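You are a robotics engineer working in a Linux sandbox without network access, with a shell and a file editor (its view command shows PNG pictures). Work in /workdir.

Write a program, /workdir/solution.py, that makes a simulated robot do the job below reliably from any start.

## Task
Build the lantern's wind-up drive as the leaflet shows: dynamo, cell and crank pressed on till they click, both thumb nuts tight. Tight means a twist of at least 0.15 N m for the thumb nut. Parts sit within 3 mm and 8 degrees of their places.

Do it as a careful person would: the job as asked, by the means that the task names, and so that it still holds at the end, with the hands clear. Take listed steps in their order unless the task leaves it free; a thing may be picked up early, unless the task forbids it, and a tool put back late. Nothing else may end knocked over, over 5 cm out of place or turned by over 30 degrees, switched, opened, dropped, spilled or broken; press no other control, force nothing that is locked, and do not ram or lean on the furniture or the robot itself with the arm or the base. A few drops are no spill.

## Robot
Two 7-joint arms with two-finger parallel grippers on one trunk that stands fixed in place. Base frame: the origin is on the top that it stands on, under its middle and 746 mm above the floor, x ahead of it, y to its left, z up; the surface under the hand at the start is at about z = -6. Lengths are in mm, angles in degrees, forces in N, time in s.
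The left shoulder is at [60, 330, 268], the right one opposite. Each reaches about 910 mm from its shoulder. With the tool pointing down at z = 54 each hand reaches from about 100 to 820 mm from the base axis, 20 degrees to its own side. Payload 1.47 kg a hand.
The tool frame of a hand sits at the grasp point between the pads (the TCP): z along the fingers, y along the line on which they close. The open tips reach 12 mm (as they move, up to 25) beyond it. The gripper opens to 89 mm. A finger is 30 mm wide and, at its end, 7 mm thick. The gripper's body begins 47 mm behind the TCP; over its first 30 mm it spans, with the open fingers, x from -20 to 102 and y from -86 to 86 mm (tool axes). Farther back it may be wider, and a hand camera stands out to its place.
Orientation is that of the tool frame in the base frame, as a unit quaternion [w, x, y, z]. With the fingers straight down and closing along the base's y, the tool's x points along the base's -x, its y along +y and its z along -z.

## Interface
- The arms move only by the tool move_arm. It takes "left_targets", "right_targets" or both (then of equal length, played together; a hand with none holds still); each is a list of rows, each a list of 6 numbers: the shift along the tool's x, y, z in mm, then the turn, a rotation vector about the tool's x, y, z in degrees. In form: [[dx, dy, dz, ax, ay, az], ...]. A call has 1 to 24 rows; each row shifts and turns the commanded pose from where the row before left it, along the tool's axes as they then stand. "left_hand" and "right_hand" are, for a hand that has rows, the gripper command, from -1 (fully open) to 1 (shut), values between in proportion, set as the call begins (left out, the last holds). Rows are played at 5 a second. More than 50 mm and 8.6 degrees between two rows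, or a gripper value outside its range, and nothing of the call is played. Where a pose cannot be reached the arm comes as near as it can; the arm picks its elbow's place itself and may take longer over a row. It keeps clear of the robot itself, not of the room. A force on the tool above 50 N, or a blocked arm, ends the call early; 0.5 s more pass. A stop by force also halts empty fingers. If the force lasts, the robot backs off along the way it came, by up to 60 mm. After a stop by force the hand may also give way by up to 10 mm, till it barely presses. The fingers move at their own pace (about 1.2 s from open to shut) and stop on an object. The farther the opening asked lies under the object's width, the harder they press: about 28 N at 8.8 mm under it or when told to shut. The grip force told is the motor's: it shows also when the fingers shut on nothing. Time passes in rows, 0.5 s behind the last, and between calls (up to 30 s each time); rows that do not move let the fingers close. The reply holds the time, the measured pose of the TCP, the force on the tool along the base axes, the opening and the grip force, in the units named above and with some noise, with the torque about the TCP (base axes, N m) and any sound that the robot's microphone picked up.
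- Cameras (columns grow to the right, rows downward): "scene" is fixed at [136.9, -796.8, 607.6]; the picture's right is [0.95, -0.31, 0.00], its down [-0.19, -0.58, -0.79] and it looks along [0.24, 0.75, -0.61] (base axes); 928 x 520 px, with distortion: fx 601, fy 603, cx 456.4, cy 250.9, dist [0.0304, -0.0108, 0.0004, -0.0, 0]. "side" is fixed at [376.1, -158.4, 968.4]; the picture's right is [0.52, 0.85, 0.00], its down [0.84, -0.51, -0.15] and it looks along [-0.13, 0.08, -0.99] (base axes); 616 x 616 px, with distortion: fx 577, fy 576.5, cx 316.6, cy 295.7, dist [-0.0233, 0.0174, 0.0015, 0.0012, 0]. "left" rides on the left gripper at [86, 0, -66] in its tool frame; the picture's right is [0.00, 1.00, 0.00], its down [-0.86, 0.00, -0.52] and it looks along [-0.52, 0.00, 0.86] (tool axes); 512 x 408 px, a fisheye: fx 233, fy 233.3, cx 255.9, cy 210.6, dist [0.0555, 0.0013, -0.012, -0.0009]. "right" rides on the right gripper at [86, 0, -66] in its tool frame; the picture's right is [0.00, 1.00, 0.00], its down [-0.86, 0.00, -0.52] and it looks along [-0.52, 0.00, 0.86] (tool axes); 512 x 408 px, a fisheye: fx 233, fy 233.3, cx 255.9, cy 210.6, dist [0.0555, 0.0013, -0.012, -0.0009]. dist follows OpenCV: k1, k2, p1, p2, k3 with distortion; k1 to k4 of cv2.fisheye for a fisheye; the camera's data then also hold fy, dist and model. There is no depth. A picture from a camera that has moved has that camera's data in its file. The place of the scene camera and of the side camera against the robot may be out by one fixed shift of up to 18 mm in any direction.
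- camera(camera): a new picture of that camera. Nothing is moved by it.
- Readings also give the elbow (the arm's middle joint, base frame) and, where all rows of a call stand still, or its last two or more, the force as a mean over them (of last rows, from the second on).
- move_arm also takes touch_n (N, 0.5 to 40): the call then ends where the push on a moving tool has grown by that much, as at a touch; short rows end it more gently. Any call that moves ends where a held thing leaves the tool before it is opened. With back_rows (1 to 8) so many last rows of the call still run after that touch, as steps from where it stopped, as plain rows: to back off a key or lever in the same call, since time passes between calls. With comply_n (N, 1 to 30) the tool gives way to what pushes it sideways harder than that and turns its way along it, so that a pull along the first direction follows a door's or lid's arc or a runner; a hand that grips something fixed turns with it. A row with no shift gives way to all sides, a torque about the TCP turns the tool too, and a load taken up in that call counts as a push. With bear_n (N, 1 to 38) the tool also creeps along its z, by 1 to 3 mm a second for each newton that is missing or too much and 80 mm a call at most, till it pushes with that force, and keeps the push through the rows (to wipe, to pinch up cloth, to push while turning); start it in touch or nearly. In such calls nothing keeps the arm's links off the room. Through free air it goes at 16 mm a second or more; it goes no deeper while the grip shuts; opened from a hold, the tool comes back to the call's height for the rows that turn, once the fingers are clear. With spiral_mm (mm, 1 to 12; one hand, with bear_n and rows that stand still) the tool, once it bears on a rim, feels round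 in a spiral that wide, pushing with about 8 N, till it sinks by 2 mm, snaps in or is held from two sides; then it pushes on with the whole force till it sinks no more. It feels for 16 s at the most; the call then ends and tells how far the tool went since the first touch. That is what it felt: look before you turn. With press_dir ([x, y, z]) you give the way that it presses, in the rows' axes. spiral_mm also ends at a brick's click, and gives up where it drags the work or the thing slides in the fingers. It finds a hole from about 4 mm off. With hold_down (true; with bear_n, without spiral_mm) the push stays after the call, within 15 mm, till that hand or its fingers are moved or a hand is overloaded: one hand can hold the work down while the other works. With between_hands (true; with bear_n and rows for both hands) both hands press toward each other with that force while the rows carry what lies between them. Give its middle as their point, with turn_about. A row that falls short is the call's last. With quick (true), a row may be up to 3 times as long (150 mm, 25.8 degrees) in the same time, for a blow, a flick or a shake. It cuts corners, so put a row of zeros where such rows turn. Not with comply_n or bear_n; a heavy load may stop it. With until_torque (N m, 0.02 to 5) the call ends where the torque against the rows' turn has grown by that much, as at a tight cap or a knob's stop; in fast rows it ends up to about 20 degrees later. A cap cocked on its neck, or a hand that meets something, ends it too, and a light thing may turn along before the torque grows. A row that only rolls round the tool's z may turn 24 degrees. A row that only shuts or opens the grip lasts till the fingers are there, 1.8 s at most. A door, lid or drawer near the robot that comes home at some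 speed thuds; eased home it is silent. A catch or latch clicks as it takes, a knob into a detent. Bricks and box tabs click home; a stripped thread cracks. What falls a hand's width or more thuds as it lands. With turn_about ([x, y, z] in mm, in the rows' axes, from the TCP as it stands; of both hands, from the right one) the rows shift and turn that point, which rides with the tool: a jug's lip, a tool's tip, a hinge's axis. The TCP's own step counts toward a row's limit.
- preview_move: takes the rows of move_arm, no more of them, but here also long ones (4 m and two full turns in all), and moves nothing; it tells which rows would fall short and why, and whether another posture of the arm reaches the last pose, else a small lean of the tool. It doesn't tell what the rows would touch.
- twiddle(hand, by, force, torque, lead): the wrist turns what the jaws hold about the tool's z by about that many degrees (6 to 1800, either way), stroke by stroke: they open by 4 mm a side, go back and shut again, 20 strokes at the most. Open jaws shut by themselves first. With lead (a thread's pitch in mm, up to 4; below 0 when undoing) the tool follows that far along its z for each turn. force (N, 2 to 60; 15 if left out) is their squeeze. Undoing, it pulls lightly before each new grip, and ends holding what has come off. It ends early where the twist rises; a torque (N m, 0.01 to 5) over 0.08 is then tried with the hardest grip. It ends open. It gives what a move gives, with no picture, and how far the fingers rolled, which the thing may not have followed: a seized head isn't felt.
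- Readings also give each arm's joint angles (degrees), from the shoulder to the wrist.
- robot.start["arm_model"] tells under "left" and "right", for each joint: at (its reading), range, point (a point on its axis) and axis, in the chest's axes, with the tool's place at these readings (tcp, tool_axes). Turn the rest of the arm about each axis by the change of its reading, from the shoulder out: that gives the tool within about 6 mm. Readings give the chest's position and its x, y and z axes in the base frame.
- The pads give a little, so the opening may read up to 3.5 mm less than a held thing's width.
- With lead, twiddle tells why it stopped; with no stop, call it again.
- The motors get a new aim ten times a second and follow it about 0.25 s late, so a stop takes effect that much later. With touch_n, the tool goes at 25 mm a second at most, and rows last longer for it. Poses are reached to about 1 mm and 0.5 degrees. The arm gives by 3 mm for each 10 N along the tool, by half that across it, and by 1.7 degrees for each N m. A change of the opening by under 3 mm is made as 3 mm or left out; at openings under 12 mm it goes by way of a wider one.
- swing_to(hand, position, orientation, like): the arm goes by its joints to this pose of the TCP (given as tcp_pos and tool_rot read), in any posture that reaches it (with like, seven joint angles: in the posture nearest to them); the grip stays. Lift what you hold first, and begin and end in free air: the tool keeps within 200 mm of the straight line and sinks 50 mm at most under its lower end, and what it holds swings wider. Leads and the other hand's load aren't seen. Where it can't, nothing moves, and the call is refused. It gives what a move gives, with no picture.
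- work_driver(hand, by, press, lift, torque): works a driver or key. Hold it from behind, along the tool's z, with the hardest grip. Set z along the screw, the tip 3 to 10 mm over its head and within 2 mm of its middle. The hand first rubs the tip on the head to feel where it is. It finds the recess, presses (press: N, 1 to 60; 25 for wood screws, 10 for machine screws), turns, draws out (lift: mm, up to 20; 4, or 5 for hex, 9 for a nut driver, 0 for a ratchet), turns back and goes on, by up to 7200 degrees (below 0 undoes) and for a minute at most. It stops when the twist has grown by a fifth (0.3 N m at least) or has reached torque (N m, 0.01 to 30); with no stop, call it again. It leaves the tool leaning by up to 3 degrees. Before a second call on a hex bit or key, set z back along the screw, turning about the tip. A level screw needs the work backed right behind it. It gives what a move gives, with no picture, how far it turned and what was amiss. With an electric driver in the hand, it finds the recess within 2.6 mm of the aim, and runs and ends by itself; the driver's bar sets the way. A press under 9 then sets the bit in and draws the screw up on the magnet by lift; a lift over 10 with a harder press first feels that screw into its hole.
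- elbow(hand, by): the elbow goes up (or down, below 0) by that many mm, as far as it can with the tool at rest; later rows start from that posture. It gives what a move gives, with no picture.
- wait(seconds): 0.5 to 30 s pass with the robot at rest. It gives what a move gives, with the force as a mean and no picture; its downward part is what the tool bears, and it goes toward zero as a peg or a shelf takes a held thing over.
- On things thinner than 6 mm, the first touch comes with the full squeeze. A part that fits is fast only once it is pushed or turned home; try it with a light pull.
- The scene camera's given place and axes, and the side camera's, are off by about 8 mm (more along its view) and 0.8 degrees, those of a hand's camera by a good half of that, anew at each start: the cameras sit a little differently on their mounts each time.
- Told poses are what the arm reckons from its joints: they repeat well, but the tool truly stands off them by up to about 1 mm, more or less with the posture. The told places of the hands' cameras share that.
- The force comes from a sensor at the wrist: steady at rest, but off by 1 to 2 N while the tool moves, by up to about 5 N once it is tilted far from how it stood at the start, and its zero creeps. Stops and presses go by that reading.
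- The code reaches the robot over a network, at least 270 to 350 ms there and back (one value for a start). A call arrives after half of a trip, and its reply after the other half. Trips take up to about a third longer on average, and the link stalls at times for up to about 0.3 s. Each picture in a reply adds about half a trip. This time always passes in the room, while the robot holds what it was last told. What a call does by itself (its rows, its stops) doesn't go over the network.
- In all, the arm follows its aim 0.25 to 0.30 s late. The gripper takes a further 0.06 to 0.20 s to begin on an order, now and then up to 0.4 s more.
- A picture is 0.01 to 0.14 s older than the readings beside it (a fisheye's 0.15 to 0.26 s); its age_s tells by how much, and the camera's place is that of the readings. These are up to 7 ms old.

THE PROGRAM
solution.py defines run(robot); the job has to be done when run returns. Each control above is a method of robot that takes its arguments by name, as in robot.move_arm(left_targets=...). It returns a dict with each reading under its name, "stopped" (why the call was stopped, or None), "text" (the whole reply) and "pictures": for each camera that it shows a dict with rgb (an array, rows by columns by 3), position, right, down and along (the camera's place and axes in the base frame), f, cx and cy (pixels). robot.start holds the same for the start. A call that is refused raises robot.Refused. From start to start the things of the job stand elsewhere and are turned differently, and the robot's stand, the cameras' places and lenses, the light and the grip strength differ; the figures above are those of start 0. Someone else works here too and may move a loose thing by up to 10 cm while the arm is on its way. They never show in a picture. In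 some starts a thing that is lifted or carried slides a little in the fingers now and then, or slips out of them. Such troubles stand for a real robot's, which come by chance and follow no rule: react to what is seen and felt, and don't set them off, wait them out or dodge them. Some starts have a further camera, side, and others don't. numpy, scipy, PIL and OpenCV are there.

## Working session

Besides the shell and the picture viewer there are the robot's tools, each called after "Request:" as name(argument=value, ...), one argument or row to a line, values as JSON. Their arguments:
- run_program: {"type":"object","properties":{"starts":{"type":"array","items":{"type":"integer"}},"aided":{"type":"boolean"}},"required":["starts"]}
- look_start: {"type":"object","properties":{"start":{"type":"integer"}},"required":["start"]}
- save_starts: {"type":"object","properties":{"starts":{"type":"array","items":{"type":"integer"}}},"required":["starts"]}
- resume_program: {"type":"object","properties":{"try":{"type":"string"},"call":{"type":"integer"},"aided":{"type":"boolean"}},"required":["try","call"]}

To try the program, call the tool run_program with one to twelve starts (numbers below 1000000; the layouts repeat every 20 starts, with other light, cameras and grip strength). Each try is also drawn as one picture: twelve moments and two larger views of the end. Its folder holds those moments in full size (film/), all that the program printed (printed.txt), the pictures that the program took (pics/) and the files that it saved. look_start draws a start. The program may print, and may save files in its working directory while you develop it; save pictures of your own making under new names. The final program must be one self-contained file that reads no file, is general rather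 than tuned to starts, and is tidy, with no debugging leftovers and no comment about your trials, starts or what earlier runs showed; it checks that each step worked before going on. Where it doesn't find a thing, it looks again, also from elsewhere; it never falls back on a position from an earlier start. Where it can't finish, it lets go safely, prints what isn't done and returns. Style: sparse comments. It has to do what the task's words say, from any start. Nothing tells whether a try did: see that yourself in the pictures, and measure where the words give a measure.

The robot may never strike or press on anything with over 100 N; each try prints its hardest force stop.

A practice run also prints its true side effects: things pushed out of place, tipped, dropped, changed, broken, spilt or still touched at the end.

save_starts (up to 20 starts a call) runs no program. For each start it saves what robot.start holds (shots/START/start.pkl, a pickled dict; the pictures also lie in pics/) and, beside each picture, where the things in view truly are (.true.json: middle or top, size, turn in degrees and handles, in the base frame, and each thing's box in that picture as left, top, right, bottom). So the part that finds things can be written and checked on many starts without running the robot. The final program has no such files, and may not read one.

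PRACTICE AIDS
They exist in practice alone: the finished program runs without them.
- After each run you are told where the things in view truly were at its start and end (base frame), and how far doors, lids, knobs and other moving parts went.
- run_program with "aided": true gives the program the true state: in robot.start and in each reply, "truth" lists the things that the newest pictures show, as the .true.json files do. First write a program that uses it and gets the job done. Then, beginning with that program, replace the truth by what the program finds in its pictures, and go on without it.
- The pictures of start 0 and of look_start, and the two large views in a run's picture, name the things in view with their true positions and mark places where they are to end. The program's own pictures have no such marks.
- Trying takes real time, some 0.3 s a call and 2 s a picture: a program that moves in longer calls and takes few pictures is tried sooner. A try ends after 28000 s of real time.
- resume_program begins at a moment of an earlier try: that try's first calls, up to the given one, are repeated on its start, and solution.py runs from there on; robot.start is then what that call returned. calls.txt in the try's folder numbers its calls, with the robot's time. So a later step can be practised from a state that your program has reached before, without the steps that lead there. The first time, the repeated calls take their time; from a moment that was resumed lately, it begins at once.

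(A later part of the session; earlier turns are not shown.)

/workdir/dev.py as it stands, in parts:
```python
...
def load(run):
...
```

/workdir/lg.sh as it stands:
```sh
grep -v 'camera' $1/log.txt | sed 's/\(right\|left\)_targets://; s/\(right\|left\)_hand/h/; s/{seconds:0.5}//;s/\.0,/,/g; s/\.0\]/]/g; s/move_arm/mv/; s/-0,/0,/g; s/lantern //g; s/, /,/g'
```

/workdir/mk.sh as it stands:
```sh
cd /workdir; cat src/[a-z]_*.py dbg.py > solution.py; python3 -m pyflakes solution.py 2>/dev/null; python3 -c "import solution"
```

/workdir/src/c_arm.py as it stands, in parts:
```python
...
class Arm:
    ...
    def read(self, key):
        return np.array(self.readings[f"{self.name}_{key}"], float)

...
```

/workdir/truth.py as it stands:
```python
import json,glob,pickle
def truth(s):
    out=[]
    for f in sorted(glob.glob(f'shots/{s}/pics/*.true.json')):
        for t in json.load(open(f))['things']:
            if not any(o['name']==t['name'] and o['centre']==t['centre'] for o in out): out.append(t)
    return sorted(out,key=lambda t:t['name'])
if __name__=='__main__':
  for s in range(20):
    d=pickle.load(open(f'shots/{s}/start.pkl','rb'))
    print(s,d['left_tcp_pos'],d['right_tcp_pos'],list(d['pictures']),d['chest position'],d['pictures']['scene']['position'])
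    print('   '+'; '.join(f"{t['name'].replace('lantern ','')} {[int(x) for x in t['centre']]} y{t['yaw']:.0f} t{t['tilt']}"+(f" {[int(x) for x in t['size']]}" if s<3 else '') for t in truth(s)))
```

Request:
run_program(
  starts=[0,1,2,3,4,5,13,14],
  aided=true,
)

```text
start 0: the program crashed; ended at 224 s after 113 calls; force stops 0; side effects: none; picture: runs/010_start0/film.png
truly, at the start (base frame, mm): axle middle [239.0, 56.0, 36.0], turned -87.0 degrees; axle middle [241.0, 11.0, 36.0], turned -87.0 degrees; axle middle [244.0, -34.0, 36.0], turned -87.0 degrees; yellow gear middle [392.0, 126.0, 9.0], turned 164.0 degrees; blue gear middle [446.0, 26.0, 12.0], turned 113.0 degrees; white gear middle [215.0, -392.0, 22.0], turned -54.0 degrees; top plate middle [253.0, -184.0, 17.0], turned -87.0 degrees; dynamo middle [486.0, -87.0, 19.0], turned -31.0 degrees; storage cell middle [292.0, 125.0, 3.0], turned 121.0 degrees; thumb nut middle [282.0, -36.0, 8.0], turned -101.0 degrees; thumb nut middle [207.0, -330.0, 8.0], turned 15.0 degrees; lantern crank middle [474.0, -366.0, 12.0], turned -168.0 degrees; lantern drive frame middle [391.0, -150.0, 41.0], turned -87.0 degrees; leaflet middle [619.0, -137.0, 136.0], turned -87.0 degrees; project board middle [456.0, -146.0, 8.0], turned -87.0 degrees
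truly, at the end (base frame, mm): axle middle [239.0, 56.0, 36.0], turned -87.0 degrees; axle middle [241.0, 11.0, 36.0], turned -87.0 degrees; axle middle [244.0, -34.0, 36.0], turned -87.0 degrees; yellow gear middle [392.0, 126.0, 9.0], turned 164.0 degrees; blue gear middle [446.0, 26.0, 12.0], turned 113.0 degrees; white gear middle [215.0, -392.0, 22.0], turned -54.0 degrees; top plate middle [253.0, -184.0, 17.0], turned -87.0 degrees; dynamo middle [487.0, -87.0, 19.0], turned -32.0 degrees; storage cell middle [292.0, 125.0, 3.0], turned 121.0 degrees; thumb nut middle [282.0, -36.0, 8.0], turned -101.0 degrees; thumb nut middle [207.0, -330.0, 8.0], turned 15.0 degrees; lantern crank middle [474.0, -366.0, 12.0], turned -168.0 degrees
calls 113 cpu 70 clock 223.8
Traceback (most recent call last):
  File "solution.py", line 1754, in run
    job.build()
    ~~~~~~~~~^^
  File "solution.py", line 1741, in build
    self.fit(seat)
    ~~~~~~~~^^^^^^
  File "solution.py", line 1721, in fit
    self.advance(seat, attempt)
    ~~~~~~~~~~~~^^^^^^^^^^^^^^^
  File "solution.py", line 1693, in advance
    self.pick(thing, plan)
    ~~~~~~~~~^^^^^^^^^^^^^
  File "solution.py", line 1534, in pick
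    self.snap(arm)  #dbg
    ~~~~~~~~~^^^^^
  File "solution.py", line 1096, in snap
    self.robot.keep(self, arm, pic)  #dbg
    ~~~~~~~~~~~~~~~^^^^^^^^^^^^^^^^
  File "solution.py", line 1794, in keep
    load=arm.load and (arm.load[0].name, arm.load[1]), truth=s.last.get('truth'), by=sys._getframe(2).f_code.co_name + '_' + sys._getframe(3).f_code.co_name)
                       ~~~~~~~~^^^
TypeError: 'Load' object is not subscriptable

start 1: the program crashed; ended at 226 s after 104 calls; force stops 0; side effects: none; picture: runs/010_start1/film.png
truly, at the start (base frame, mm): axle middle [160.0, 158.0, 39.0], turned -86.0 degrees; axle middle [164.0, 113.0, 39.0], turned -86.0 degrees; axle middle [167.0, 68.0, 39.0], turned -86.0 degrees; yellow gear middle [283.0, 229.0, 12.0], turned -76.0 degrees; blue gear middle [341.0, 154.0, 16.0], turned 62.0 degrees; white gear middle [400.0, -274.0, 25.0], turned -158.0 degrees; top plate middle [179.0, -81.0, 21.0], turned -86.0 degrees; dynamo middle [163.0, 226.0, 13.0], turned 70.0 degrees; storage cell middle [124.0, 17.0, 15.0], turned -87.0 degrees; thumb nut middle [336.0, -279.0, 12.0], turned -8.0 degrees; thumb nut middle [492.0, -289.0, 12.0], turned 92.0 degrees; lantern crank middle [295.0, -193.0, 15.0], turned -126.0 degrees; leaflet middle [544.0, -28.0, 139.0], turned -86.0 degrees; lantern drive frame middle [316.0, -46.0, 45.0], turned -86.0 degrees; project board middle [381.0, -41.0, 12.0], turned -86.0 degrees
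truly, at the end (base frame, mm): axle middle [160.0, 158.0, 39.0], turned -86.0 degrees; axle middle [164.0, 113.0, 39.0], turned -86.0 degrees; axle middle [167.0, 68.0, 39.0], turned -86.0 degrees; yellow gear middle [283.0, 229.0, 12.0], turned -76.0 degrees; blue gear middle [341.0, 154.0, 16.0], turned 62.0 degrees; white gear middle [400.0, -274.0, 25.0], turned -158.0 degrees; top plate middle [179.0, -81.0, 21.0], turned -86.0 degrees; dynamo middle [185.0, 226.0, 13.0], turned 73.0 degrees; storage cell middle [124.0, 15.0, 15.0], turned -95.0 degrees; thumb nut middle [336.0, -279.0, 12.0], turned -8.0 degrees; thumb nut middle [492.0, -289.0, 12.0], turned 92.0 degrees; lantern crank middle [295.0, -193.0, 15.0], turned -126.0 degrees
calls 104 cpu 87 clock 225.5
Traceback (most recent call last):
  File "solution.py", line 1754, in run
    job.build()
    ~~~~~~~~~^^
  File "solution.py", line 1741, in build
    self.fit(seat)
    ~~~~~~~~^^^^^^
  File "solution.py", line 1721, in fit
    self.advance(seat, attempt)
    ~~~~~~~~~~~~^^^^^^^^^^^^^^^
  File "solution.py", line 1693, in advance
    self.pick(thing, plan)
    ~~~~~~~~~^^^^^^^^^^^^^
  File "solution.py", line 1534, in pick
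    self.snap(arm)  #dbg
    ~~~~~~~~~^^^^^
  File "solution.py", line 1096, in snap
    self.robot.keep(self, arm, pic)  #dbg
    ~~~~~~~~~~~~~~~^^^^^^^^^^^^^^^^
  File "solution.py", line 1794, in keep
    load=arm.load and (arm.load[0].name, arm.load[1]), truth=s.last.get('truth'), by=sys._getframe(2).f_code.co_name + '_' + sys._getframe(3).f_code.co_name)
                       ~~~~~~~~^^^
TypeError: 'Load' object is not subscriptable

start 2: the program crashed; ended at 350 s after 154 calls; force stops 0; side effects: none; picture: runs/010_start2/film.png
truly, at the start (base frame, mm): axle middle [205.0, 247.0, 40.0], turned -96.0 degrees; axle middle [200.0, 202.0, 40.0], turned -96.0 degrees; axle middle [196.0, 158.0, 40.0], turned -96.0 degrees; yellow gear middle [278.0, 256.0, 16.0], turned 60.0 degrees; blue gear middle [441.0, 287.0, 12.0], turned -68.0 degrees; white gear middle [291.0, -182.0, 26.0], turned 165.0 degrees; top plate middle [181.0, 8.0, 21.0], turned -96.0 degrees; dynamo middle [209.0, 306.0, 18.0], turned 179.0 degrees; storage cell middle [403.0, -79.0, 16.0], turned 24.0 degrees; thumb nut middle [407.0, 7.0, 12.0], turned -79.0 degrees; thumb nut middle [399.0, -262.0, 9.0], turned 166.0 degrees; lantern crank middle [112.0, -35.0, 12.0], turned -157.0 degrees; leaflet middle [550.0, -4.0, 139.0], turned -96.0 degrees; project board middle [387.0, 13.0, 12.0], turned -96.0 degrees; lantern drive frame middle [323.0, 19.0, 45.0], turned -96.0 degrees
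truly, at the end (base frame, mm): axle middle [205.0, 247.0, 40.0], turned -96.0 degrees; axle middle [200.0, 202.0, 40.0], turned -96.0 degrees; axle middle [196.0, 158.0, 40.0], turned -96.0 degrees; yellow gear middle [278.0, 256.0, 16.0], turned 60.0 degrees; blue gear middle [441.0, 287.0, 12.0], turned -68.0 degrees; white gear middle [291.0, -182.0, 26.0], turned 165.0 degrees; top plate middle [181.0, 8.0, 21.0], turned -96.0 degrees; dynamo middle [209.0, 306.0, 18.0], turned 179.0 degrees; storage cell middle [405.0, -78.0, 16.0], turned 20.0 degrees; thumb nut middle [407.0, 7.0, 12.0], turned -79.0 degrees; thumb nut middle [399.0, -262.0, 9.0], turned 166.0 degrees; lantern crank middle [112.0, -35.0, 12.0], turned -157.0 degrees
Trying again: something is in the way at the dynamo
calls 154 cpu 130 clock 349.0
Traceback (most recent call last):
  File "solution.py", line 1754, in run
    job.build()
    ~~~~~~~~~^^
  File "solution.py", line 1741, in build
    self.fit(seat)
    ~~~~~~~~^^^^^^
  File "solution.py", line 1721, in fit
    self.advance(seat, attempt)
    ~~~~~~~~~~~~^^^^^^^^^^^^^^^
  File "solution.py", line 1693, in advance
    self.pick(thing, plan)
    ~~~~~~~~~^^^^^^^^^^^^^
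  File "solution.py", line 1534, in pick
    self.snap(arm)  #dbg
    ~~~~~~~~~^^^^^
  File "solution.py", line 1096, in snap
    self.robot.keep(self, arm, pic)  #dbg
    ~~~~~~~~~~~~~~~^^^^^^^^^^^^^^^^
  File "solution.py", line 1794, in keep
    load=arm.load and (arm.load[0].name, arm.load[1]), truth=s.last.get('truth'), by=sys._getframe(2).f_code.co_name + '_' + sys._getframe(3).f_code.co_name)
                       ~~~~~~~~^^^
TypeError: 'Load' object is not subscriptable

start 3: the program crashed; ended at 232 s after 108 calls; force stops 0; side effects: none; picture: runs/010_start3/film.png
truly, at the start (base frame, mm): axle middle [233.0, 134.0, 38.0], turned -92.0 degrees; axle middle [231.0, 89.0, 38.0], turned -92.0 degrees; axle middle [229.0, 44.0, 38.0], turned -92.0 degrees; yellow gear middle [341.0, 153.0, 14.0], turned 132.0 degrees; blue gear middle [248.0, 198.0, 10.0], turned 180.0 degrees; white gear middle [491.0, -348.0, 24.0], turned -168.0 degrees; top plate middle [222.0, -106.0, 19.0], turned -92.0 degrees; dynamo middle [178.0, -80.0, 21.0], turned -154.0 degrees; storage cell middle [421.0, 195.0, 5.0], turned 29.0 degrees; thumb nut middle [220.0, -315.0, 10.0], turned 126.0 degrees; thumb nut middle [267.0, 28.0, 10.0], turned -9.0 degrees; lantern crank middle [328.0, -319.0, 13.0], turned 154.0 degrees; leaflet middle [592.0, -97.0, 137.0], turned -92.0 degrees; lantern drive frame middle [363.0, -87.0, 43.0], turned -92.0 degrees; project board middle [428.0, -90.0, 10.0], turned -92.0 degrees
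truly, at the end (base frame, mm): axle middle [233.0, 134.0, 38.0], turned -92.0 degrees; axle middle [231.0, 89.0, 38.0], turned -92.0 degrees; axle middle [229.0, 44.0, 38.0], turned -92.0 degrees; yellow gear middle [341.0, 153.0, 14.0], turned 132.0 degrees; blue gear middle [248.0, 198.0, 10.0], turned 180.0 degrees; white gear middle [491.0, -348.0, 24.0], turned -168.0 degrees; top plate middle [222.0, -106.0, 19.0], turned -92.0 degrees; dynamo middle [178.0, -81.0, 21.0], turned -154.0 degrees; storage cell middle [421.0, 195.0, 5.0], turned 29.0 degrees; thumb nut middle [220.0, -315.0, 10.0], turned 126.0 degrees; thumb nut middle [267.0, 28.0, 10.0], turned -9.0 degrees; lantern crank middle [328.0, -319.0, 13.0], turned 154.0 degrees
calls 108 cpu 71 clock 231.6
Traceback (most recent call last):
  File "solution.py", line 1754, in run
    job.build()
    ~~~~~~~~~^^
  File "solution.py", line 1741, in build
    self.fit(seat)
    ~~~~~~~~^^^^^^
  File "solution.py", line 1721, in fit
    self.advance(seat, attempt)
    ~~~~~~~~~~~~^^^^^^^^^^^^^^^
  File "solution.py", line 1693, in advance
    self.pick(thing, plan)
    ~~~~~~~~~^^^^^^^^^^^^^
  File "solution.py", line 1534, in pick
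    self.snap(arm)  #dbg
    ~~~~~~~~~^^^^^
  File "solution.py", line 1096, in snap
    self.robot.keep(self, arm, pic)  #dbg
    ~~~~~~~~~~~~~~~^^^^^^^^^^^^^^^^
  File "solution.py", line 1794, in keep
    load=arm.load and (arm.load[0].name, arm.load[1]), truth=s.last.get('truth'), by=sys._getframe(2).f_code.co_name + '_' + sys._getframe(3).f_code.co_name)
                       ~~~~~~~~^^^
TypeError: 'Load' object is not subscriptable

start 4: the program crashed; ended at 240 s after 115 calls; force stops 0; side effects: none; picture: runs/010_start4/film.png
truly, at the start (base frame, mm): axle middle [221.0, 181.0, 41.0], turned -86.0 degrees; axle middle [224.0, 136.0, 41.0], turned -86.0 degrees; axle middle [227.0, 91.0, 41.0], turned -86.0 degrees; yellow gear middle [449.0, 141.0, 17.0], turned -13.0 degrees; blue gear middle [237.0, 253.0, 8.0], turned 9.0 degrees; white gear middle [260.0, -232.0, 27.0], turned -28.0 degrees; top plate middle [238.0, -59.0, 22.0], turned -86.0 degrees; dynamo middle [153.0, 104.0, 19.0], turned 36.0 degrees; storage cell middle [178.0, 36.0, 17.0], turned 93.0 degrees; thumb nut middle [314.0, -310.0, 4.0], turned -122.0 degrees; thumb nut middle [464.0, -121.0, 13.0], turned 40.0 degrees; lantern crank middle [456.0, -296.0, 9.0], turned 18.0 degrees; leaflet middle [604.0, -8.0, 140.0], turned -86.0 degrees; lantern drive frame middle [376.0, -24.0, 46.0], turned -86.0 degrees; project board middle [441.0, -20.0, 13.0], turned -86.0 degrees
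truly, at the end (base frame, mm): axle middle [221.0, 181.0, 41.0], turned -86.0 degrees; axle middle [224.0, 136.0, 41.0], turned -86.0 degrees; axle middle [227.0, 91.0, 41.0], turned -86.0 degrees; yellow gear middle [449.0, 141.0, 17.0], turned -13.0 degrees; blue gear middle [237.0, 253.0, 8.0], turned 9.0 degrees; white gear middle [260.0, -232.0, 27.0], turned -28.0 degrees; top plate middle [238.0, -59.0, 22.0], turned -86.0 degrees; dynamo middle [153.0, 104.0, 19.0], turned 34.0 degrees; storage cell middle [178.0, 37.0, 17.0], turned 94.0 degrees; thumb nut middle [314.0, -310.0, 4.0], turned -122.0 degrees; thumb nut middle [464.0, -121.0, 13.0], turned 40.0 degrees; lantern crank middle [456.0, -296.0, 9.0], turned 18.0 degrees
calls 115 cpu 74 clock 239.7
Traceback (most recent call last):
  File "solution.py", line 1754, in run
    job.build()
    ~~~~~~~~~^^
  File "solution.py", line 1741, in build
    self.fit(seat)
    ~~~~~~~~^^^^^^
  File "solution.py", line 1721, in fit
    self.advance(seat, attempt)
    ~~~~~~~~~~~~^^^^^^^^^^^^^^^
  File "solution.py", line 1693, in advance
    self.pick(thing, plan)
    ~~~~~~~~~^^^^^^^^^^^^^
  File "solution.py", line 1534, in pick
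    self.snap(arm)  #dbg
    ~~~~~~~~~^^^^^
  File "solution.py", line 1096, in snap
    self.robot.keep(self, arm, pic)  #dbg
    ~~~~~~~~~~~~~~~^^^^^^^^^^^^^^^^
  File "solution.py", line 1794, in keep
    load=arm.load and (arm.load[0].name, arm.load[1]), truth=s.last.get('truth'), by=sys._getframe(2).f_code.co_name + '_' + sys._getframe(3).f_code.co_name)
                       ~~~~~~~~^^^
TypeError: 'Load' object is not subscriptable

start 5: the program crashed; ended at 222 s after 110 calls; force stops 0; side effects: none; picture: runs/010_start5/film.png
truly, at the start (base frame, mm): axle middle [234.0, 104.0, 40.0], turned -93.0 degrees; axle middle [231.0, 59.0, 40.0], turned -93.0 degrees; axle middle [229.0, 14.0, 40.0], turned -93.0 degrees; yellow gear middle [364.0, 94.0, 16.0], turned 74.0 degrees; blue gear middle [236.0, 168.0, 12.0], turned -35.0 degrees; white gear middle [420.0, -278.0, 26.0], turned 13.0 degrees; top plate middle [220.0, -136.0, 21.0], turned -93.0 degrees; dynamo middle [191.0, 63.0, 23.0], turned -177.0 degrees; storage cell middle [360.0, 170.0, 6.0], turned 76.0 degrees; thumb nut middle [167.0, -110.0, 12.0], turned 49.0 degrees; thumb nut middle [254.0, -394.0, 3.0], turned -113.0 degrees; lantern crank middle [334.0, -268.0, 15.0], turned -80.0 degrees; leaflet middle [590.0, -131.0, 139.0], turned -93.0 degrees; lantern drive frame middle [362.0, -119.0, 45.0], turned -93.0 degrees; project board middle [426.0, -122.0, 12.0], turned -93.0 degrees
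truly, at the end (base frame, mm): axle middle [234.0, 104.0, 40.0], turned -93.0 degrees; axle middle [231.0, 59.0, 40.0], turned -93.0 degrees; axle middle [229.0, 14.0, 40.0], turned -93.0 degrees; yellow gear middle [364.0, 94.0, 16.0], turned 74.0 degrees; blue gear middle [236.0, 168.0, 12.0], turned -35.0 degrees; white gear middle [420.0, -278.0, 26.0], turned 13.0 degrees; top plate middle [220.0, -136.0, 21.0], turned -93.0 degrees; dynamo middle [191.0, 63.0, 23.0], turned -177.0 degrees; storage cell middle [360.0, 170.0, 6.0], turned 76.0 degrees; thumb nut middle [167.0, -110.0, 12.0], turned 49.0 degrees; thumb nut middle [254.0, -394.0, 3.0], turned -113.0 degrees; lantern crank middle [334.0, -268.0, 15.0], turned -80.0 degrees
calls 110 cpu 80 clock 222.0
Traceback (most recent call last):
  File "solution.py", line 1754, in run
    job.build()
    ~~~~~~~~~^^
  File "solution.py", line 1741, in build
    self.fit(seat)
    ~~~~~~~~^^^^^^
  File "solution.py", line 1721, in fit
    self.advance(seat, attempt)
    ~~~~~~~~~~~~^^^^^^^^^^^^^^^
  File "solution.py", line 1693, in advance
    self.pick(thing, plan)
    ~~~~~~~~~^^^^^^^^^^^^^
  File "solution.py", line 1534, in pick
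    self.snap(arm)  #dbg
    ~~~~~~~~~^^^^^
  File "solution.py", line 1096, in snap
    self.robot.keep(self, arm, pic)  #dbg
    ~~~~~~~~~~~~~~~^^^^^^^^^^^^^^^^
  File "solution.py", line 1794, in keep
    load=arm.load and (arm.load[0].name, arm.load[1]), truth=s.last.get('truth'), by=sys._getframe(2).f_code.co_name + '_' + sys._getframe(3).f_code.co_name)
                       ~~~~~~~~^^^
TypeError: 'Load' object is not subscriptable

start 13: the program crashed; ended at 261 s after 118 calls; force stops 0; side effects: none; picture: runs/010_start13/film.png
truly, at the start (base frame, mm): axle middle [191.0, 310.0, 36.0], turned -84.0 degrees; axle middle [196.0, 265.0, 36.0], turned -84.0 degrees; axle middle [201.0, 220.0, 36.0], turned -84.0 degrees; yellow gear middle [414.0, 328.0, 12.0], turned 39.0 degrees; blue gear middle [233.0, 337.0, 12.0], turned 85.0 degrees; white gear middle [373.0, -157.0, 20.0], turned -2.0 degrees; top plate middle [218.0, 71.0, 17.0], turned -84.0 degrees; dynamo middle [170.0, 51.0, 19.0], turned -29.0 degrees; storage cell middle [450.0, 112.0, 12.0], turned 103.0 degrees; thumb nut middle [164.0, 109.0, 8.0], turned -144.0 degrees; thumb nut middle [459.0, -55.0, 8.0], turned -1.0 degrees; lantern crank middle [468.0, -177.0, 3.0], turned -11.0 degrees; leaflet middle [581.0, 136.0, 136.0], turned -84.0 degrees; project board middle [419.0, 118.0, 8.0], turned -84.0 degrees; lantern drive frame middle [354.0, 111.0, 41.0], turned -84.0 degrees
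truly, at the end (base frame, mm): axle middle [191.0, 310.0, 36.0], turned -84.0 degrees; axle middle [196.0, 265.0, 36.0], turned -84.0 degrees; axle middle [201.0, 220.0, 36.0], turned -84.0 degrees; yellow gear middle [414.0, 328.0, 12.0], turned 39.0 degrees; blue gear middle [233.0, 337.0, 12.0], turned 85.0 degrees; white gear middle [373.0, -157.0, 20.0], turned -2.0 degrees; top plate middle [218.0, 71.0, 17.0], turned -84.0 degrees; dynamo middle [170.0, 50.0, 19.0], turned -29.0 degrees; storage cell middle [449.0, 113.0, 12.0], turned 127.0 degrees; thumb nut middle [164.0, 109.0, 8.0], turned -144.0 degrees; thumb nut middle [459.0, -55.0, 8.0], turned -1.0 degrees; lantern crank middle [468.0, -177.0, 3.0], turned -11.0 degrees
calls 118 cpu 77 clock 260.9
Traceback (most recent call last):
  File "solution.py", line 1754, in run
    job.build()
    ~~~~~~~~~^^
  File "solution.py", line 1741, in build
    self.fit(seat)
    ~~~~~~~~^^^^^^
  File "solution.py", line 1721, in fit
    self.advance(seat, attempt)
    ~~~~~~~~~~~~^^^^^^^^^^^^^^^
  File "solution.py", line 1693, in advance
    self.pick(thing, plan)
    ~~~~~~~~~^^^^^^^^^^^^^
  File "solution.py", line 1534, in pick
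    self.snap(arm)  #dbg
    ~~~~~~~~~^^^^^
  File "solution.py", line 1096, in snap
    self.robot.keep(self, arm, pic)  #dbg
    ~~~~~~~~~~~~~~~^^^^^^^^^^^^^^^^
  File "solution.py", line 1794, in keep
    load=arm.load and (arm.load[0].name, arm.load[1]), truth=s.last.get('truth'), by=sys._getframe(2).f_code.co_name + '_' + sys._getframe(3).f_code.co_name)
                       ~~~~~~~~^^^
TypeError: 'Load' object is not subscriptable

start 14: the program crashed; ended at 377 s after 171 calls; force stops 0; side effects: none; picture: runs/010_start14/film.png
truly, at the start (base frame, mm): axle middle [178.0, 226.0, 39.0], turned -97.0 degrees; axle middle [172.0, 181.0, 39.0], turned -97.0 degrees; axle middle [167.0, 136.0, 39.0], turned -97.0 degrees; yellow gear middle [289.0, 266.0, 13.0], turned -153.0 degrees; blue gear middle [375.0, 197.0, 15.0], turned 10.0 degrees; white gear middle [256.0, -271.0, 22.0], turned 42.0 degrees; top plate middle [149.0, -12.0, 20.0], turned -97.0 degrees; dynamo middle [85.0, 182.0, 10.0], turned 88.0 degrees; storage cell middle [447.0, 261.0, 6.0], turned 21.0 degrees; thumb nut middle [76.0, -70.0, 8.0], turned 70.0 degrees; thumb nut middle [182.0, -154.0, 11.0], turned -167.0 degrees; lantern crank middle [218.0, 153.0, 14.0], turned 141.0 degrees; leaflet middle [518.0, -32.0, 138.0], turned -97.0 degrees; project board middle [356.0, -12.0, 11.0], turned -97.0 degrees; lantern drive frame middle [291.0, -4.0, 44.0], turned -97.0 degrees
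truly, at the end (base frame, mm): axle middle [178.0, 226.0, 39.0], turned -97.0 degrees; axle middle [172.0, 181.0, 39.0], turned -97.0 degrees; axle middle [167.0, 136.0, 39.0], turned -97.0 degrees; yellow gear middle [289.0, 266.0, 13.0], turned -153.0 degrees; blue gear middle [375.0, 197.0, 15.0], turned 10.0 degrees; white gear middle [256.0, -271.0, 22.0], turned 42.0 degrees; top plate middle [149.0, -12.0, 20.0], turned -97.0 degrees; dynamo middle [85.0, 183.0, 10.0], turned 88.0 degrees; storage cell middle [447.0, 261.0, 6.0], turned 21.0 degrees; thumb nut middle [76.0, -70.0, 8.0], turned 70.0 degrees; thumb nut middle [182.0, -154.0, 11.0], turned -167.0 degrees; lantern crank middle [218.0, 153.0, 14.0], turned 141.0 degrees
calls 171 cpu 95 clock 376.7
Traceback (most recent call last):
  File "solution.py", line 1754, in run
    job.build()
    ~~~~~~~~~^^
  File "solution.py", line 1741, in build
    self.fit(seat)
    ~~~~~~~~^^^^^^
  File "solution.py", line 1721, in fit
    self.advance(seat, attempt)
    ~~~~~~~~~~~~^^^^^^^^^^^^^^^
  File "solution.py", line 1693, in advance
    self.pick(thing, plan)
    ~~~~~~~~~^^^^^^^^^^^^^
  File "solution.py", line 1534, in pick
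    self.snap(arm)  #dbg
    ~~~~~~~~~^^^^^
  File "solution.py", line 1096, in snap
    self.robot.keep(self, arm, pic)  #dbg
    ~~~~~~~~~~~~~~~^^^^^^^^^^^^^^^^
  File "solution.py", line 1794, in keep
    load=arm.load and (arm.load[0].name, arm.load[1]), truth=s.last.get('truth'), by=sys._getframe(2).f_code.co_name + '_' + sys._getframe(3).f_code.co_name)
                       ~~~~~~~~^^^
TypeError: 'Load' object is not subscriptable
```

```bash
cd /workdir && python3 - <<'E'
import re
s=open('dbg.py').read()
s=s.replace("(arm.load[0].name, arm.load[1])","(arm.load.thing.kind.name, arm.load.held)")
s+='''
_run = run
def run(robot):
    import traceback
    try: _run(robot)
    except Exception as e:
        open('log.txt', 'a').write('## CRASH ' + traceback.format_exc()); print('CRASH', repr(e))
'''
open('dbg.py','w').write(s)
E
sh mk.sh; for s in 1 2 14; do echo == $s; sh lg.sh runs/010_start$s | grep '##\|REFUSED\|heard'; done; sh lg.sh runs/010_start2 | awk '$1>=98 && $1<=125'
```

```text
== 1
## @18 calib left [315.65,-45.44,7.68] -85.21 [6.74,2.58,-6.03] [0.45,0.53,0.59,0.53,0.48]
## @35 level left True -1.44
## @54 calib right [315.67,-45.08,8.09] -85.33 [-1.70,0.20,-4.60] [0.49,0.57,0.63,0.60,0.48]
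## @72 level right True -2.25
## @73 board [-0.40,-0.42,-0.00]
## @73 identify yellow gear 0.72 [[281.95,229.30,12.52],15.52]
## @73 identify blue gear 0.94 [[340.29,156.10,15.07],2.36]
## @73 identify white gear 0.91 [[399.65,-272.70,25.84],2.99]
## @73 identify cell 0.60 [[122.82,16.47,13.29],86.57]
## @73 identify thumb nut 0.81 [[335.57,-278.26,11.64],1.87]
## @73 identify thumb nut 0.73 [[493.10,-287.87,10.08],6.91]
## @73 identify dynamo 0.21 [[160.41,226.47,13.92],10.38]
## @73 identify crank 0.48 [[294.44,-192.86,13.91],94.12]
## @85 inspect dynamo 0.50 [161.82,225.36,12.49] 1.84 [1.40,-1.11,-1.42] -0.78
## @90 plan dynamo right True [3.00,0.53,0.80] lean 20.00 20.00 left 0.00
## @90 pregrasp dynamo 157 0.39 [0.45,0.06,-0.00]
== 2
## @20 calib left [322.34,19.21,8.06] -96.03 [3.96,3.27,0.95] [0.41,0.49,0.42,0.46,0.52]
## @38 level left True -1.52
## @58 calib right [322.74,19.82,7.66] -95.54 [-5.05,2.85,-2.44] [0.46,0.52,0.59,0.57,0.52]
## @76 level right True -0.92
## @77 board [-0.17,-0.50,-0.00]
## @77 identify yellow gear 0.74 [[277.86,257.14,15.31],0.97]
## @77 identify blue gear 0.91 [[440.94,286.77,12.02],13.98]
## @77 identify white gear 0.82 [[291.70,-180.40,25.85],1.88]
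## @77 identify cell 0.74 [[404.78,-77.74,13.73],93.61]
## @77 identify thumb nut 0.64 [[406.51,7.24,12.46],1.01]
## @77 identify thumb nut 0.56 [[400.69,-263.79,8.34],80.17]
## @77 identify dynamo 0.31 [[210.23,307.14,17.99],28.31]
## @77 identify crank 0.36 [[111.18,-34.96,11.29],98.06]
## @92 inspect dynamo 0.50 [207.99,307.17,15.81] 26.24 [-2.23,0.03,-1.99] -2.19
## @95 noway left 8.46
## @97 noway left 9.11
## @99 noway left 9.22
## @101 noway left 9.24
## @103 noway left 9.30
## @105 noway left 9.49
## @111 plan dynamo left False [1.03,3.63,0.65] lean 45.00 18.76 left 0.00
## @111 pregrasp dynamo 159 0.36 [-0.27,-0.28,-0.00]
## @113 TROUBLE something is in the way at the dynamo
## @120 frame 1575 0.36 [1.00,-0.45] -0.21
## @131 inspect dynamo 0.37 [207.96,307.42,16.12] 28.48 [0.23,0.52,0.31] -2.04
## @135 plan dynamo left True [3.48,3.62,0.71] lean 38.21 10.00 left 0.00
## @135 pregrasp dynamo 156 0.17 [0.29,-0.07,0.00]
== 14
## @26 calib left [290.82,-4.31,6.36] -96.59 [3.35,-1.47,-4.19] [0.40,0.49,0.50,0.45,0.48]
## @44 level left True -0.82
## @66 calib right [290.74,-4.19,7.14] -96.59 [3.81,2.59,-2.37] [0.42,0.50,0.53,0.51,0.48]
## @83 level right True -1.50
## @84 board [0.07,-0.28,0.00]
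## @84 identify yellow gear 0.70 [[288.53,265.34,13.43],17.81]
## @84 identify blue gear 0.95 [[374.83,198.32,13.87],2.00]
## @84 identify white gear 0.72 [[256.09,-271.45,24.28],20.10]
## @84 identify cell 0.49 [[446.77,261.59,5.40],89.40]
## @84 identify thumb nut 0.76 [[182.10,-154.24,10.61],3.27]
## @84 identify thumb nut 0.46 [[75.84,-70.71,6.48],51.24]
## @84 identify dynamo 0.12 False
## @84 identify crank 0.36 [[218.15,153.76,12.98],91.67]
## @94 identify dynamo 0.12 False
## @109 identify dynamo 0.12 False
## @129 identify dynamo 0.22 [[83.85,182.09,11.00],90.11]
## @145 inspect dynamo 0.43 [83.97,182.83,9.68] 84.97 [0.11,0.74,-1.23] -1.94
## @150 plan dynamo left False [0.92,4.79,1.41] lean 45.00 32.64 left 12.36
## @150 pregrasp dynamo 144 0.38 [0.82,-0.49,-0.00]
98 l preview_move {[-1.9,-55.8,-15.1,-17.6,5.9,170.6]}  left hand would fall short: row 9 (row 9: the arm would meet the robot's body; short by 29.0 mm and 0.0 degrees; another posture of the arm reaches the last pose)
99 l preview_move {[-36.1,-53.5,-32.1,-19.8,5.2,169.7]}  left hand would fall short: row 11 (row 11: the arm would meet the robot's body; short by 29.0 mm and 0.0 degrees; another posture of the arm reaches the last pose)
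100 l preview_move {[-2.9,-55.8,-15.1,-17.9,5.8,171]}  left hand would fall short: row 9 (row 9: the arm would meet the robot's body; short by 18.0 mm and 0.0 degrees; another posture of the arm reaches the last pose)
101 l preview_move {[-37.3,-53.5,-32.7,-20.1,5.2,170]}  left hand would fall short: row 11 (row 11: the arm would meet the robot's body; short by 18.0 mm and 0.0 degrees; another posture of the arm reaches the last pose)
102 l preview_move {[-0.2,-54.2,-13.3,-17.8,5.9,170.5]}  left hand would fall short: row 9 (row 9: the arm would meet the robot's body; short by 33.0 mm and 0.0 degrees; another posture of the arm reaches the last pose)
103 l preview_move {[-35.2,-51.8,-30.4,-20,5.3,169.7]}  left hand would fall short: row 11 (row 11: the arm would meet the robot's body; short by 33.0 mm and 0.0 degrees; another posture of the arm reaches the last pose)
104 l preview_move {[0.1,-53.8,-12.8,-17.9,6,170.5]}  left hand would fall short: row 9 (row 9: the arm would meet the robot's body; short by 34.0 mm and 0.0 degrees; another posture of the arm reaches the last pose)
105 l preview_move {[-34.9,-51.3,-29.9,-20.1,5.4,169.6]}  left hand would fall short: row 11 (row 11: the arm would meet the robot's body; short by 32.0 mm and 0.0 degrees; another posture of the arm reaches the last pose)
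106 l preview_move {[-2.5,-56.8,-16.2,-17.5,5.8,170.6]}  left hand would fall short: row 9,10 (row 9: the arm would meet the robot's body; short by 11.0 mm and 0.0 degrees; another posture of the arm reaches the last pose)
107 l preview_move {[-36.7,-54.5,-33.1,-19.7,5.2,169.8]}  every row is in reach
108 l mv {[-2,-77.5,-49.7,-16.3,-12.4,105.7]} t236.4 p[246.6,315.8,123.8] F[0.3,0.4,-0.3] M[-0.09,0.08,0] o42.2 g0.2 
109 l mv {[-62.1,28,35.3,-3.1,17.6,64.3]} t240.9 p[208.6,323.2,73.2] F[0.3,0.5,-0.4] M[-0.11,0.06,-0.02] o42.2 g0.1 
110 l mv {[1.9,0.1,0.9,0.4,-0.3,-0.1]} t242.0 p[208.6,321.1,74.2] F[0.2,0.7,-0.4] M[-0.14,0.05,-0.01] o42.2 g0.0 
112 l mv {touch_n:5,[-5.7,0.5,6,-0.1,0.5,-0.3]} t243.8 p[208.4,321.5,65.5] F[0.5,0.5,-0.4] M[-0.1,0.07,-0.04] o42.2 g0.0 
113 l mv {touch_n:5,[-26.9,0.2,27.5,0,-0.3,0.2]} t245.3 p[208,321.1,57.5] F[0.2,0.7,-0.3] M[-0.11,0.05,-0.01] o42.2 g0.1 q[4,-29,-57,175,8,56,-140] left hand out of reach,approached as far as the arm can: row 3 (row 3: the arm would meet the robot's body; short by 5.0 mm and 0.0 degrees)
114 l preview_move {[98.9,0.3,-97.7,0,0,0]}  every row is in reach
115 l mv {[98.9,0.3,-97.7,0,0,0]} t249.0 p[208.2,320.8,195.8] F[0.1,0.6,-0.4] M[-0.12,0.04,-0.01] o42.2 g0.0 
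116 l elbow {by:200} t251.1 p[208.1,320.7,195.6] F[0,0.6,-0.4] M[-0.14,0.02,0.01] o42.2 g0.0 q[-10,-56,-36,166,10,88,-120] left hand out of reach,approached as far as the arm can: row 1
117 l mv {[0,0,0,0,0,0],h:-1.0} t253.1 p[208.1,320.7,195.6] F[0.1,0.5,-0.5] M[-0.12,0.04,-0.01] o88.4 g0.1 
118 l preview_move {[275.8,-100.6,-8.5,4.7,-44.8,-5.6]}  every row is in reach
119 l mv {[282.5,-100.5,3.4,5.1,-44.8,-6]} t257.9 p[325.4,49.3,203.2] F[-0.1,0.5,-0.7] M[-0.08,0.01,0] o88.4 g0.1 
121 l preview_move {[-208.8,52,98.2,0.6,0.2,29.7]}  every row is in reach
122 l mv {[-205.1,60.3,129.3,0.7,0.2,29.7]} t274.6 p[311.1,279.8,78.9] F[0.3,0.6,-0.2] M[-0.08,0.05,0.02] o88.4 g0.1 
124 l preview_move {[4.5,-19,-54.4,-0.1,-0.1,-270]}  every row is in reach
125 l mv {[-15.7,-8.5,-7.6,-0.1,0,-93.4]} t280.2 p[316.8,298.5,87.4] F[0.2,0.4,-0.4] M[-0.06,0.04,0.01] o88.4 g0.0 
```

```bash
cd /workdir && sh lg.sh runs/010_start1 | awk '$1>=86 && $1<=125' | cut -c1-260; sh lg.sh runs/010_start2 | awk '$1>=132 && $1<=155'| cut -c1-260
```

```text
86 r mv {[0,0,0,0,0,0],h:0.05} t191.8 p[233.5,169.7,81.3] F[0.2,0.2,-0.4] M[-0.03,0.02,0] o41.9 g0.1 
87 r preview_move {[26.4,-82.4,-8,21.8,2.5,183.4]}  every row is in reach
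88 r mv {[25.6,-56.2,-12.9,10.5,5.1,86.7]} t196.8 p[169.6,196.1,100.2] F[0.5,-0.2,-0.3] M[0.01,0.08,0.01] o41.9 g0.0 
89 r mv {[-1.5,-28.3,34.9,11.2,-2.6,96.7]} t201.1 p[161.8,224,70.1] F[0.5,0.6,-0.1] M[-0.09,0.07,0.04] o41.9 g0.0 
91 r mv {touch_n:5,[3.1,-1.1,8.4,-0.1,0.3,0.1]} t203.2 p[162.9,224.6,61.1] F[0,0.3,-0.4] M[-0.04,0.01,0.01] o41.9 g0.0 
92 r mv {touch_n:5,[8.4,0.2,23.4,-0.1,-0.1,0.1]} t205.2 p[162.6,224.8,36.6] F[0.3,0.2,0.1] M[-0.04,0.03,0.02] o41.9 g0.2 
93 r mv {[0,0,0,0,0,0],h:1.0} t206.8 p[162.7,224.8,36.8] F[0.3,0.1,0.3] M[-0.03,0.04,0.03] o28.0 g28.4 
95 r wait  t208.7 p[162.7,224.8,36.8] F[0.3,0.1,0.3] M[-0.03,0.05,0.02] o28.0 g28.0 
96 r preview_move {[-54.1,-0.3,-149.6,0,0,0]}  right hand would fall short: row 2 (row 2: the arm would meet the other arm; short by 52.0 mm and 0.0 degrees; another posture of the arm reaches the last pose)
97 r preview_move {[-44,-21.9,-158.5,0,0,0]}  every row is in reach
98 r mv {[-44,-21.9,-158.5,0,0,0]} t211.1 p[187.3,224.8,66.9] F[0.5,0.3,-0.3] M[-0.04,0.09,0.03] o0.0 g15.4 stopped in row 6 (right hand): the held thing left the tool; the commanded pose is now the measured one
99 r preview_move {[-43.8,-0.2,-121.3,0,0,0]}  every row is in reach
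100 r mv {[-43.8,-0.2,-121.3,0,0,0]} t214.5 p[187.2,224.4,195.5] F[-0.1,0.3,-0.3] M[-0.04,-0.01,0] o0.0 g22.4 
101 r preview_move {[172.1,390.2,-239.5,-4.4,11.3,-107]}  every row is in reach
102 r mv {[385.9,63.7,-130.7,1.4,15,-47.1]} t220.3 p[478.4,-113.5,234.7] F[0.2,0.3,-0.3] M[-0.04,0.03,0] o0.0 g22.7 
103 r mv {[-231.7,334.2,-64.4,-5.8,-3.8,-59.9]} t225.5 p[289.5,-560.3,269.4] F[0.3,0.2,-0.8] M[-0.04,0.05,0] o0.0 g23.2 
104 l preview_move {[0,0,0,0,0,0]}  every row is in reach
132 l mv {[0,0,0,0,0,0],h:0.05} t313.4 p[320.8,273.3,103.8] F[0.1,0.5,-0.3] M[-0.07,0.04,0.01] o42.2 g0.0 
133 l preview_move {[49.1,-77.5,11.5,8.2,-34.5,51.7]}  every row is in reach
134 l mv {[60.5,-86.5,34.3,8,-34.1,52]} t316.5 p[208.9,317,76.8] F[0.4,0.6,-0.5] M[-0.12,0.09,-0.02] o42.2 g0.2 
136 l mv {touch_n:5,[4.9,-0.8,5.8,0.2,0,0.1]} t318.3 p[209.5,318.4,69.9] F[0.5,0.5,-0.3] M[-0.09,0.07,-0.02] o42.2 g0.0 
137 l mv {touch_n:5,[19.7,-4.2,27.5,0.1,-0.1,0.1]} t320.6 p[209,317,35.8] F[0.3,0.4,-0.4] M[-0.09,0.07,-0.02] o42.2 g0.1 
138 l mv {[0,0,0,0,0,0],h:1.0} t322.4 p[209,317.1,35.8] F[0.5,0.7,-0.2] M[-0.11,0.06,0] o27.5 g27.7 
140 l wait  t324.2 p[209,317.1,35.8] F[0.5,0.7,-0.2] M[-0.11,0.05,0.01] o27.5 g27.6 
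141 l preview_move {[-97.3,19.7,-126.4,0,0,0]}  every row is in reach
142 l mv {[-97.3,19.7,-126.4,0,0,0]} t328.2 p[208,316.2,197] F[0.3,0.6,-1.2] M[-0.13,0.07,-0.01] o27.5 g28.4 
143 l preview_move {[54.1,-11.3,70.2,0,0,0]}  every row is in reach
144 l mv {[72.4,-15.3,93.6,0,0,0]} t330.6 p[208.5,316.5,77] F[0.6,0.3,-1.1] M[-0.09,0.11,-0.04] o27.5 g27.8 
145 l mv {touch_n:4,[20.7,-3.8,25.7,0.1,0.1,-0]} t332.9 p[208.9,317.4,43.3] F[0.7,0.6,-0.9] M[-0.11,0.11,-0.03] o27.5 g28.0 
146 l mv {touch_n:4,[4.3,-0.7,6.1,-0.1,-0.4,0.1]} t335.2 p[209.3,316.2,36.2] F[0.4,0.6,-1] M[-0.12,0.07,-0.02] o27.5 g27.6 
147 l mv {[0,0,0,0,0,0],h:0.05} t336.7 p[209.4,316.2,36.2] F[0.5,0.5,-0.4] M[-0.12,0.09,-0.03] o42.5 g0.1 
148 l mv {[-34.1,6.9,-44.3,0,0,0]} t338.6 p[209.3,317.2,93] F[0.6,0.6,-0.8] M[-0.15,0.11,-0.04] o42.5 g0.2 
149 l preview_move {[-62.5,12.8,-81.5,0,0,0]}  every row is in reach
150 l mv {[-62.5,12.8,-81.5,0,0,0]} t341.7 p[209.2,318.2,196.1] F[0.3,0.5,-0.6] M[-0.14,0.06,-0.01] o42.5 g0.1 
151 l preview_move {[106.9,-133.2,-192.6,29.6,12.3,113.1]}  every row is in reach
152 l mv {[91.1,-154.5,-152.6,29.2,12.1,113.3]} t347.8 p[291.3,561.6,268.3] F[0.4,0.4,-0.4] M[-0.06,0.07,0] o42.5 g0.2 
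153 l mv {[0.2,2.1,-1.7,0.3,-0.1,-0]} t349.0 p[289.9,559.9,270.6] F[0.3,0.5,-0.5] M[-0.07,0.06,0.01] o42.5 g0.0 
154 r preview_move {[0,0,0,0,0,0]}  every row is in reach
```

```bash
cd /workdir && cat plantest.py
```

```text
exec(open('/workdir/dev.py').read())
from truth import truth
NAMES={'storage cell':CELL,'lantern crank':CRANK,**KINDS}
def setup(n,rng):
    j=Job(Fake(n)); tr=truth(n)
    f=[t for t in tr if 'frame' in t['name']][0]
    j.frame=j.board=shift(*f['centre'][:2],f['foot_top_z'][0])@turn(Z,f['yaw']); j.levels={h:j.frame[2,3] for h in HANDS}
    sp=j.space()
    for t in tr:
        k=NAMES.get(t['name'])
        if not k: continue
        c=np.array(t['centre'],float); best=None
        for a in (rng.permutation(np.arange(0,360,15)) if t['tilt']>3 else [0]):
            R=turn(Z,t['yaw']) if t['tilt']<=3 else turn(Z,a)@turn(X,t['tilt']) if k.round else turn(Z,t['yaw'])@turn(X,t['tilt']*(1 if a<180 else -1))
            T=shift(c)@R@shift(-k.middle)
            lift=next(u for u in np.arange(-8,15,.25) if sp.height(apply(T,k.points)+u*Z).min()>0)
            if best is None or abs(lift)<best[0]-0.5: best=(abs(lift),shift(0,0,lift)@T)
        j.things.append(Thing(k,best[1]))
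    return j
def put(arm,T,q=None,op=None):
    q=arm.chain.posture(T) if q is None else arm.chain.solve(T,q)
    arm.readings.update({arm.name+'_tcp_pos':T[:3,3],arm.name+'_tool_rot':np.roll(Rot.from_matrix(T[:3,:3]).as_quat(),1),arm.name+'_joint angles':q}); arm.aim=T
    if op is not None: arm.readings[arm.name+'_opening']=op
for n in map(int,sys.argv[1].split(',')):
    j=setup(n,np.random.default_rng(n+int(sys.argv[2]))); out=[]; t0=time.time()
    for seat in SEATS:
        th=j.loose(seat.kind); s=seat.kind.name.split()[-1 if seat.kind in (NUT,PLATE) else 0][:3]
        if th is None: out.append(s+'?'); continue
        for it in range(4):
            ps=j.plans(th,seat,j.arms_for(th.centre))
            if not ps: s+=' NOPLAN'; j.things.remove(th); break
            p=ps[0]; arm=p.arm; put(arm,shift(300,np.sign(arm.shoulder[1])*150,200)@DOWN@turn(Z,30*np.sign(arm.shoulder[1])),op=p.pick.opening)
            r1=next(j.routes(arm,p.pick.hover,p.pick.joints,j.space()),None)
            put(arm,p.pick.tool,p.pick.joints,p.grasp.width); arm.load=Load(th,inv(p.grasp.tool),p.grasp.width,None)
            r2=next(j.routes(arm,p.places[0].hover,p.places[0].joints,j.space(th)),None); arm.load=None
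            G=p.places[0].tool@inv(p.grasp.tool)
            if p.cost>4 or not p.direct: s+=f" {arm.name[0]}{'d' if p.direct else 'R'}{p.cost:.0f}({angle(p.pick.tool[:3,2],-Z):.0f},{angle(p.places[0].tool[:3,2],-Z):.0f},{angle(G[:3,2],Z):.0f})"
            s+=' NOROUTE1'*(r1 is None)+' NOROUTE2'*(r2 is None)
            th.pose=G
            if p.direct: th.seat=seat; break
            if th.tilt<80:
                th.pose=placed(align(G[:3,2],Z)@G,[*G[:2,3],j.board[2,3]])
        if len(s)>3: out.append(s)
    print(n,'; '.join(out),f'{time.time()-t0:.0f}s',flush=True)
```

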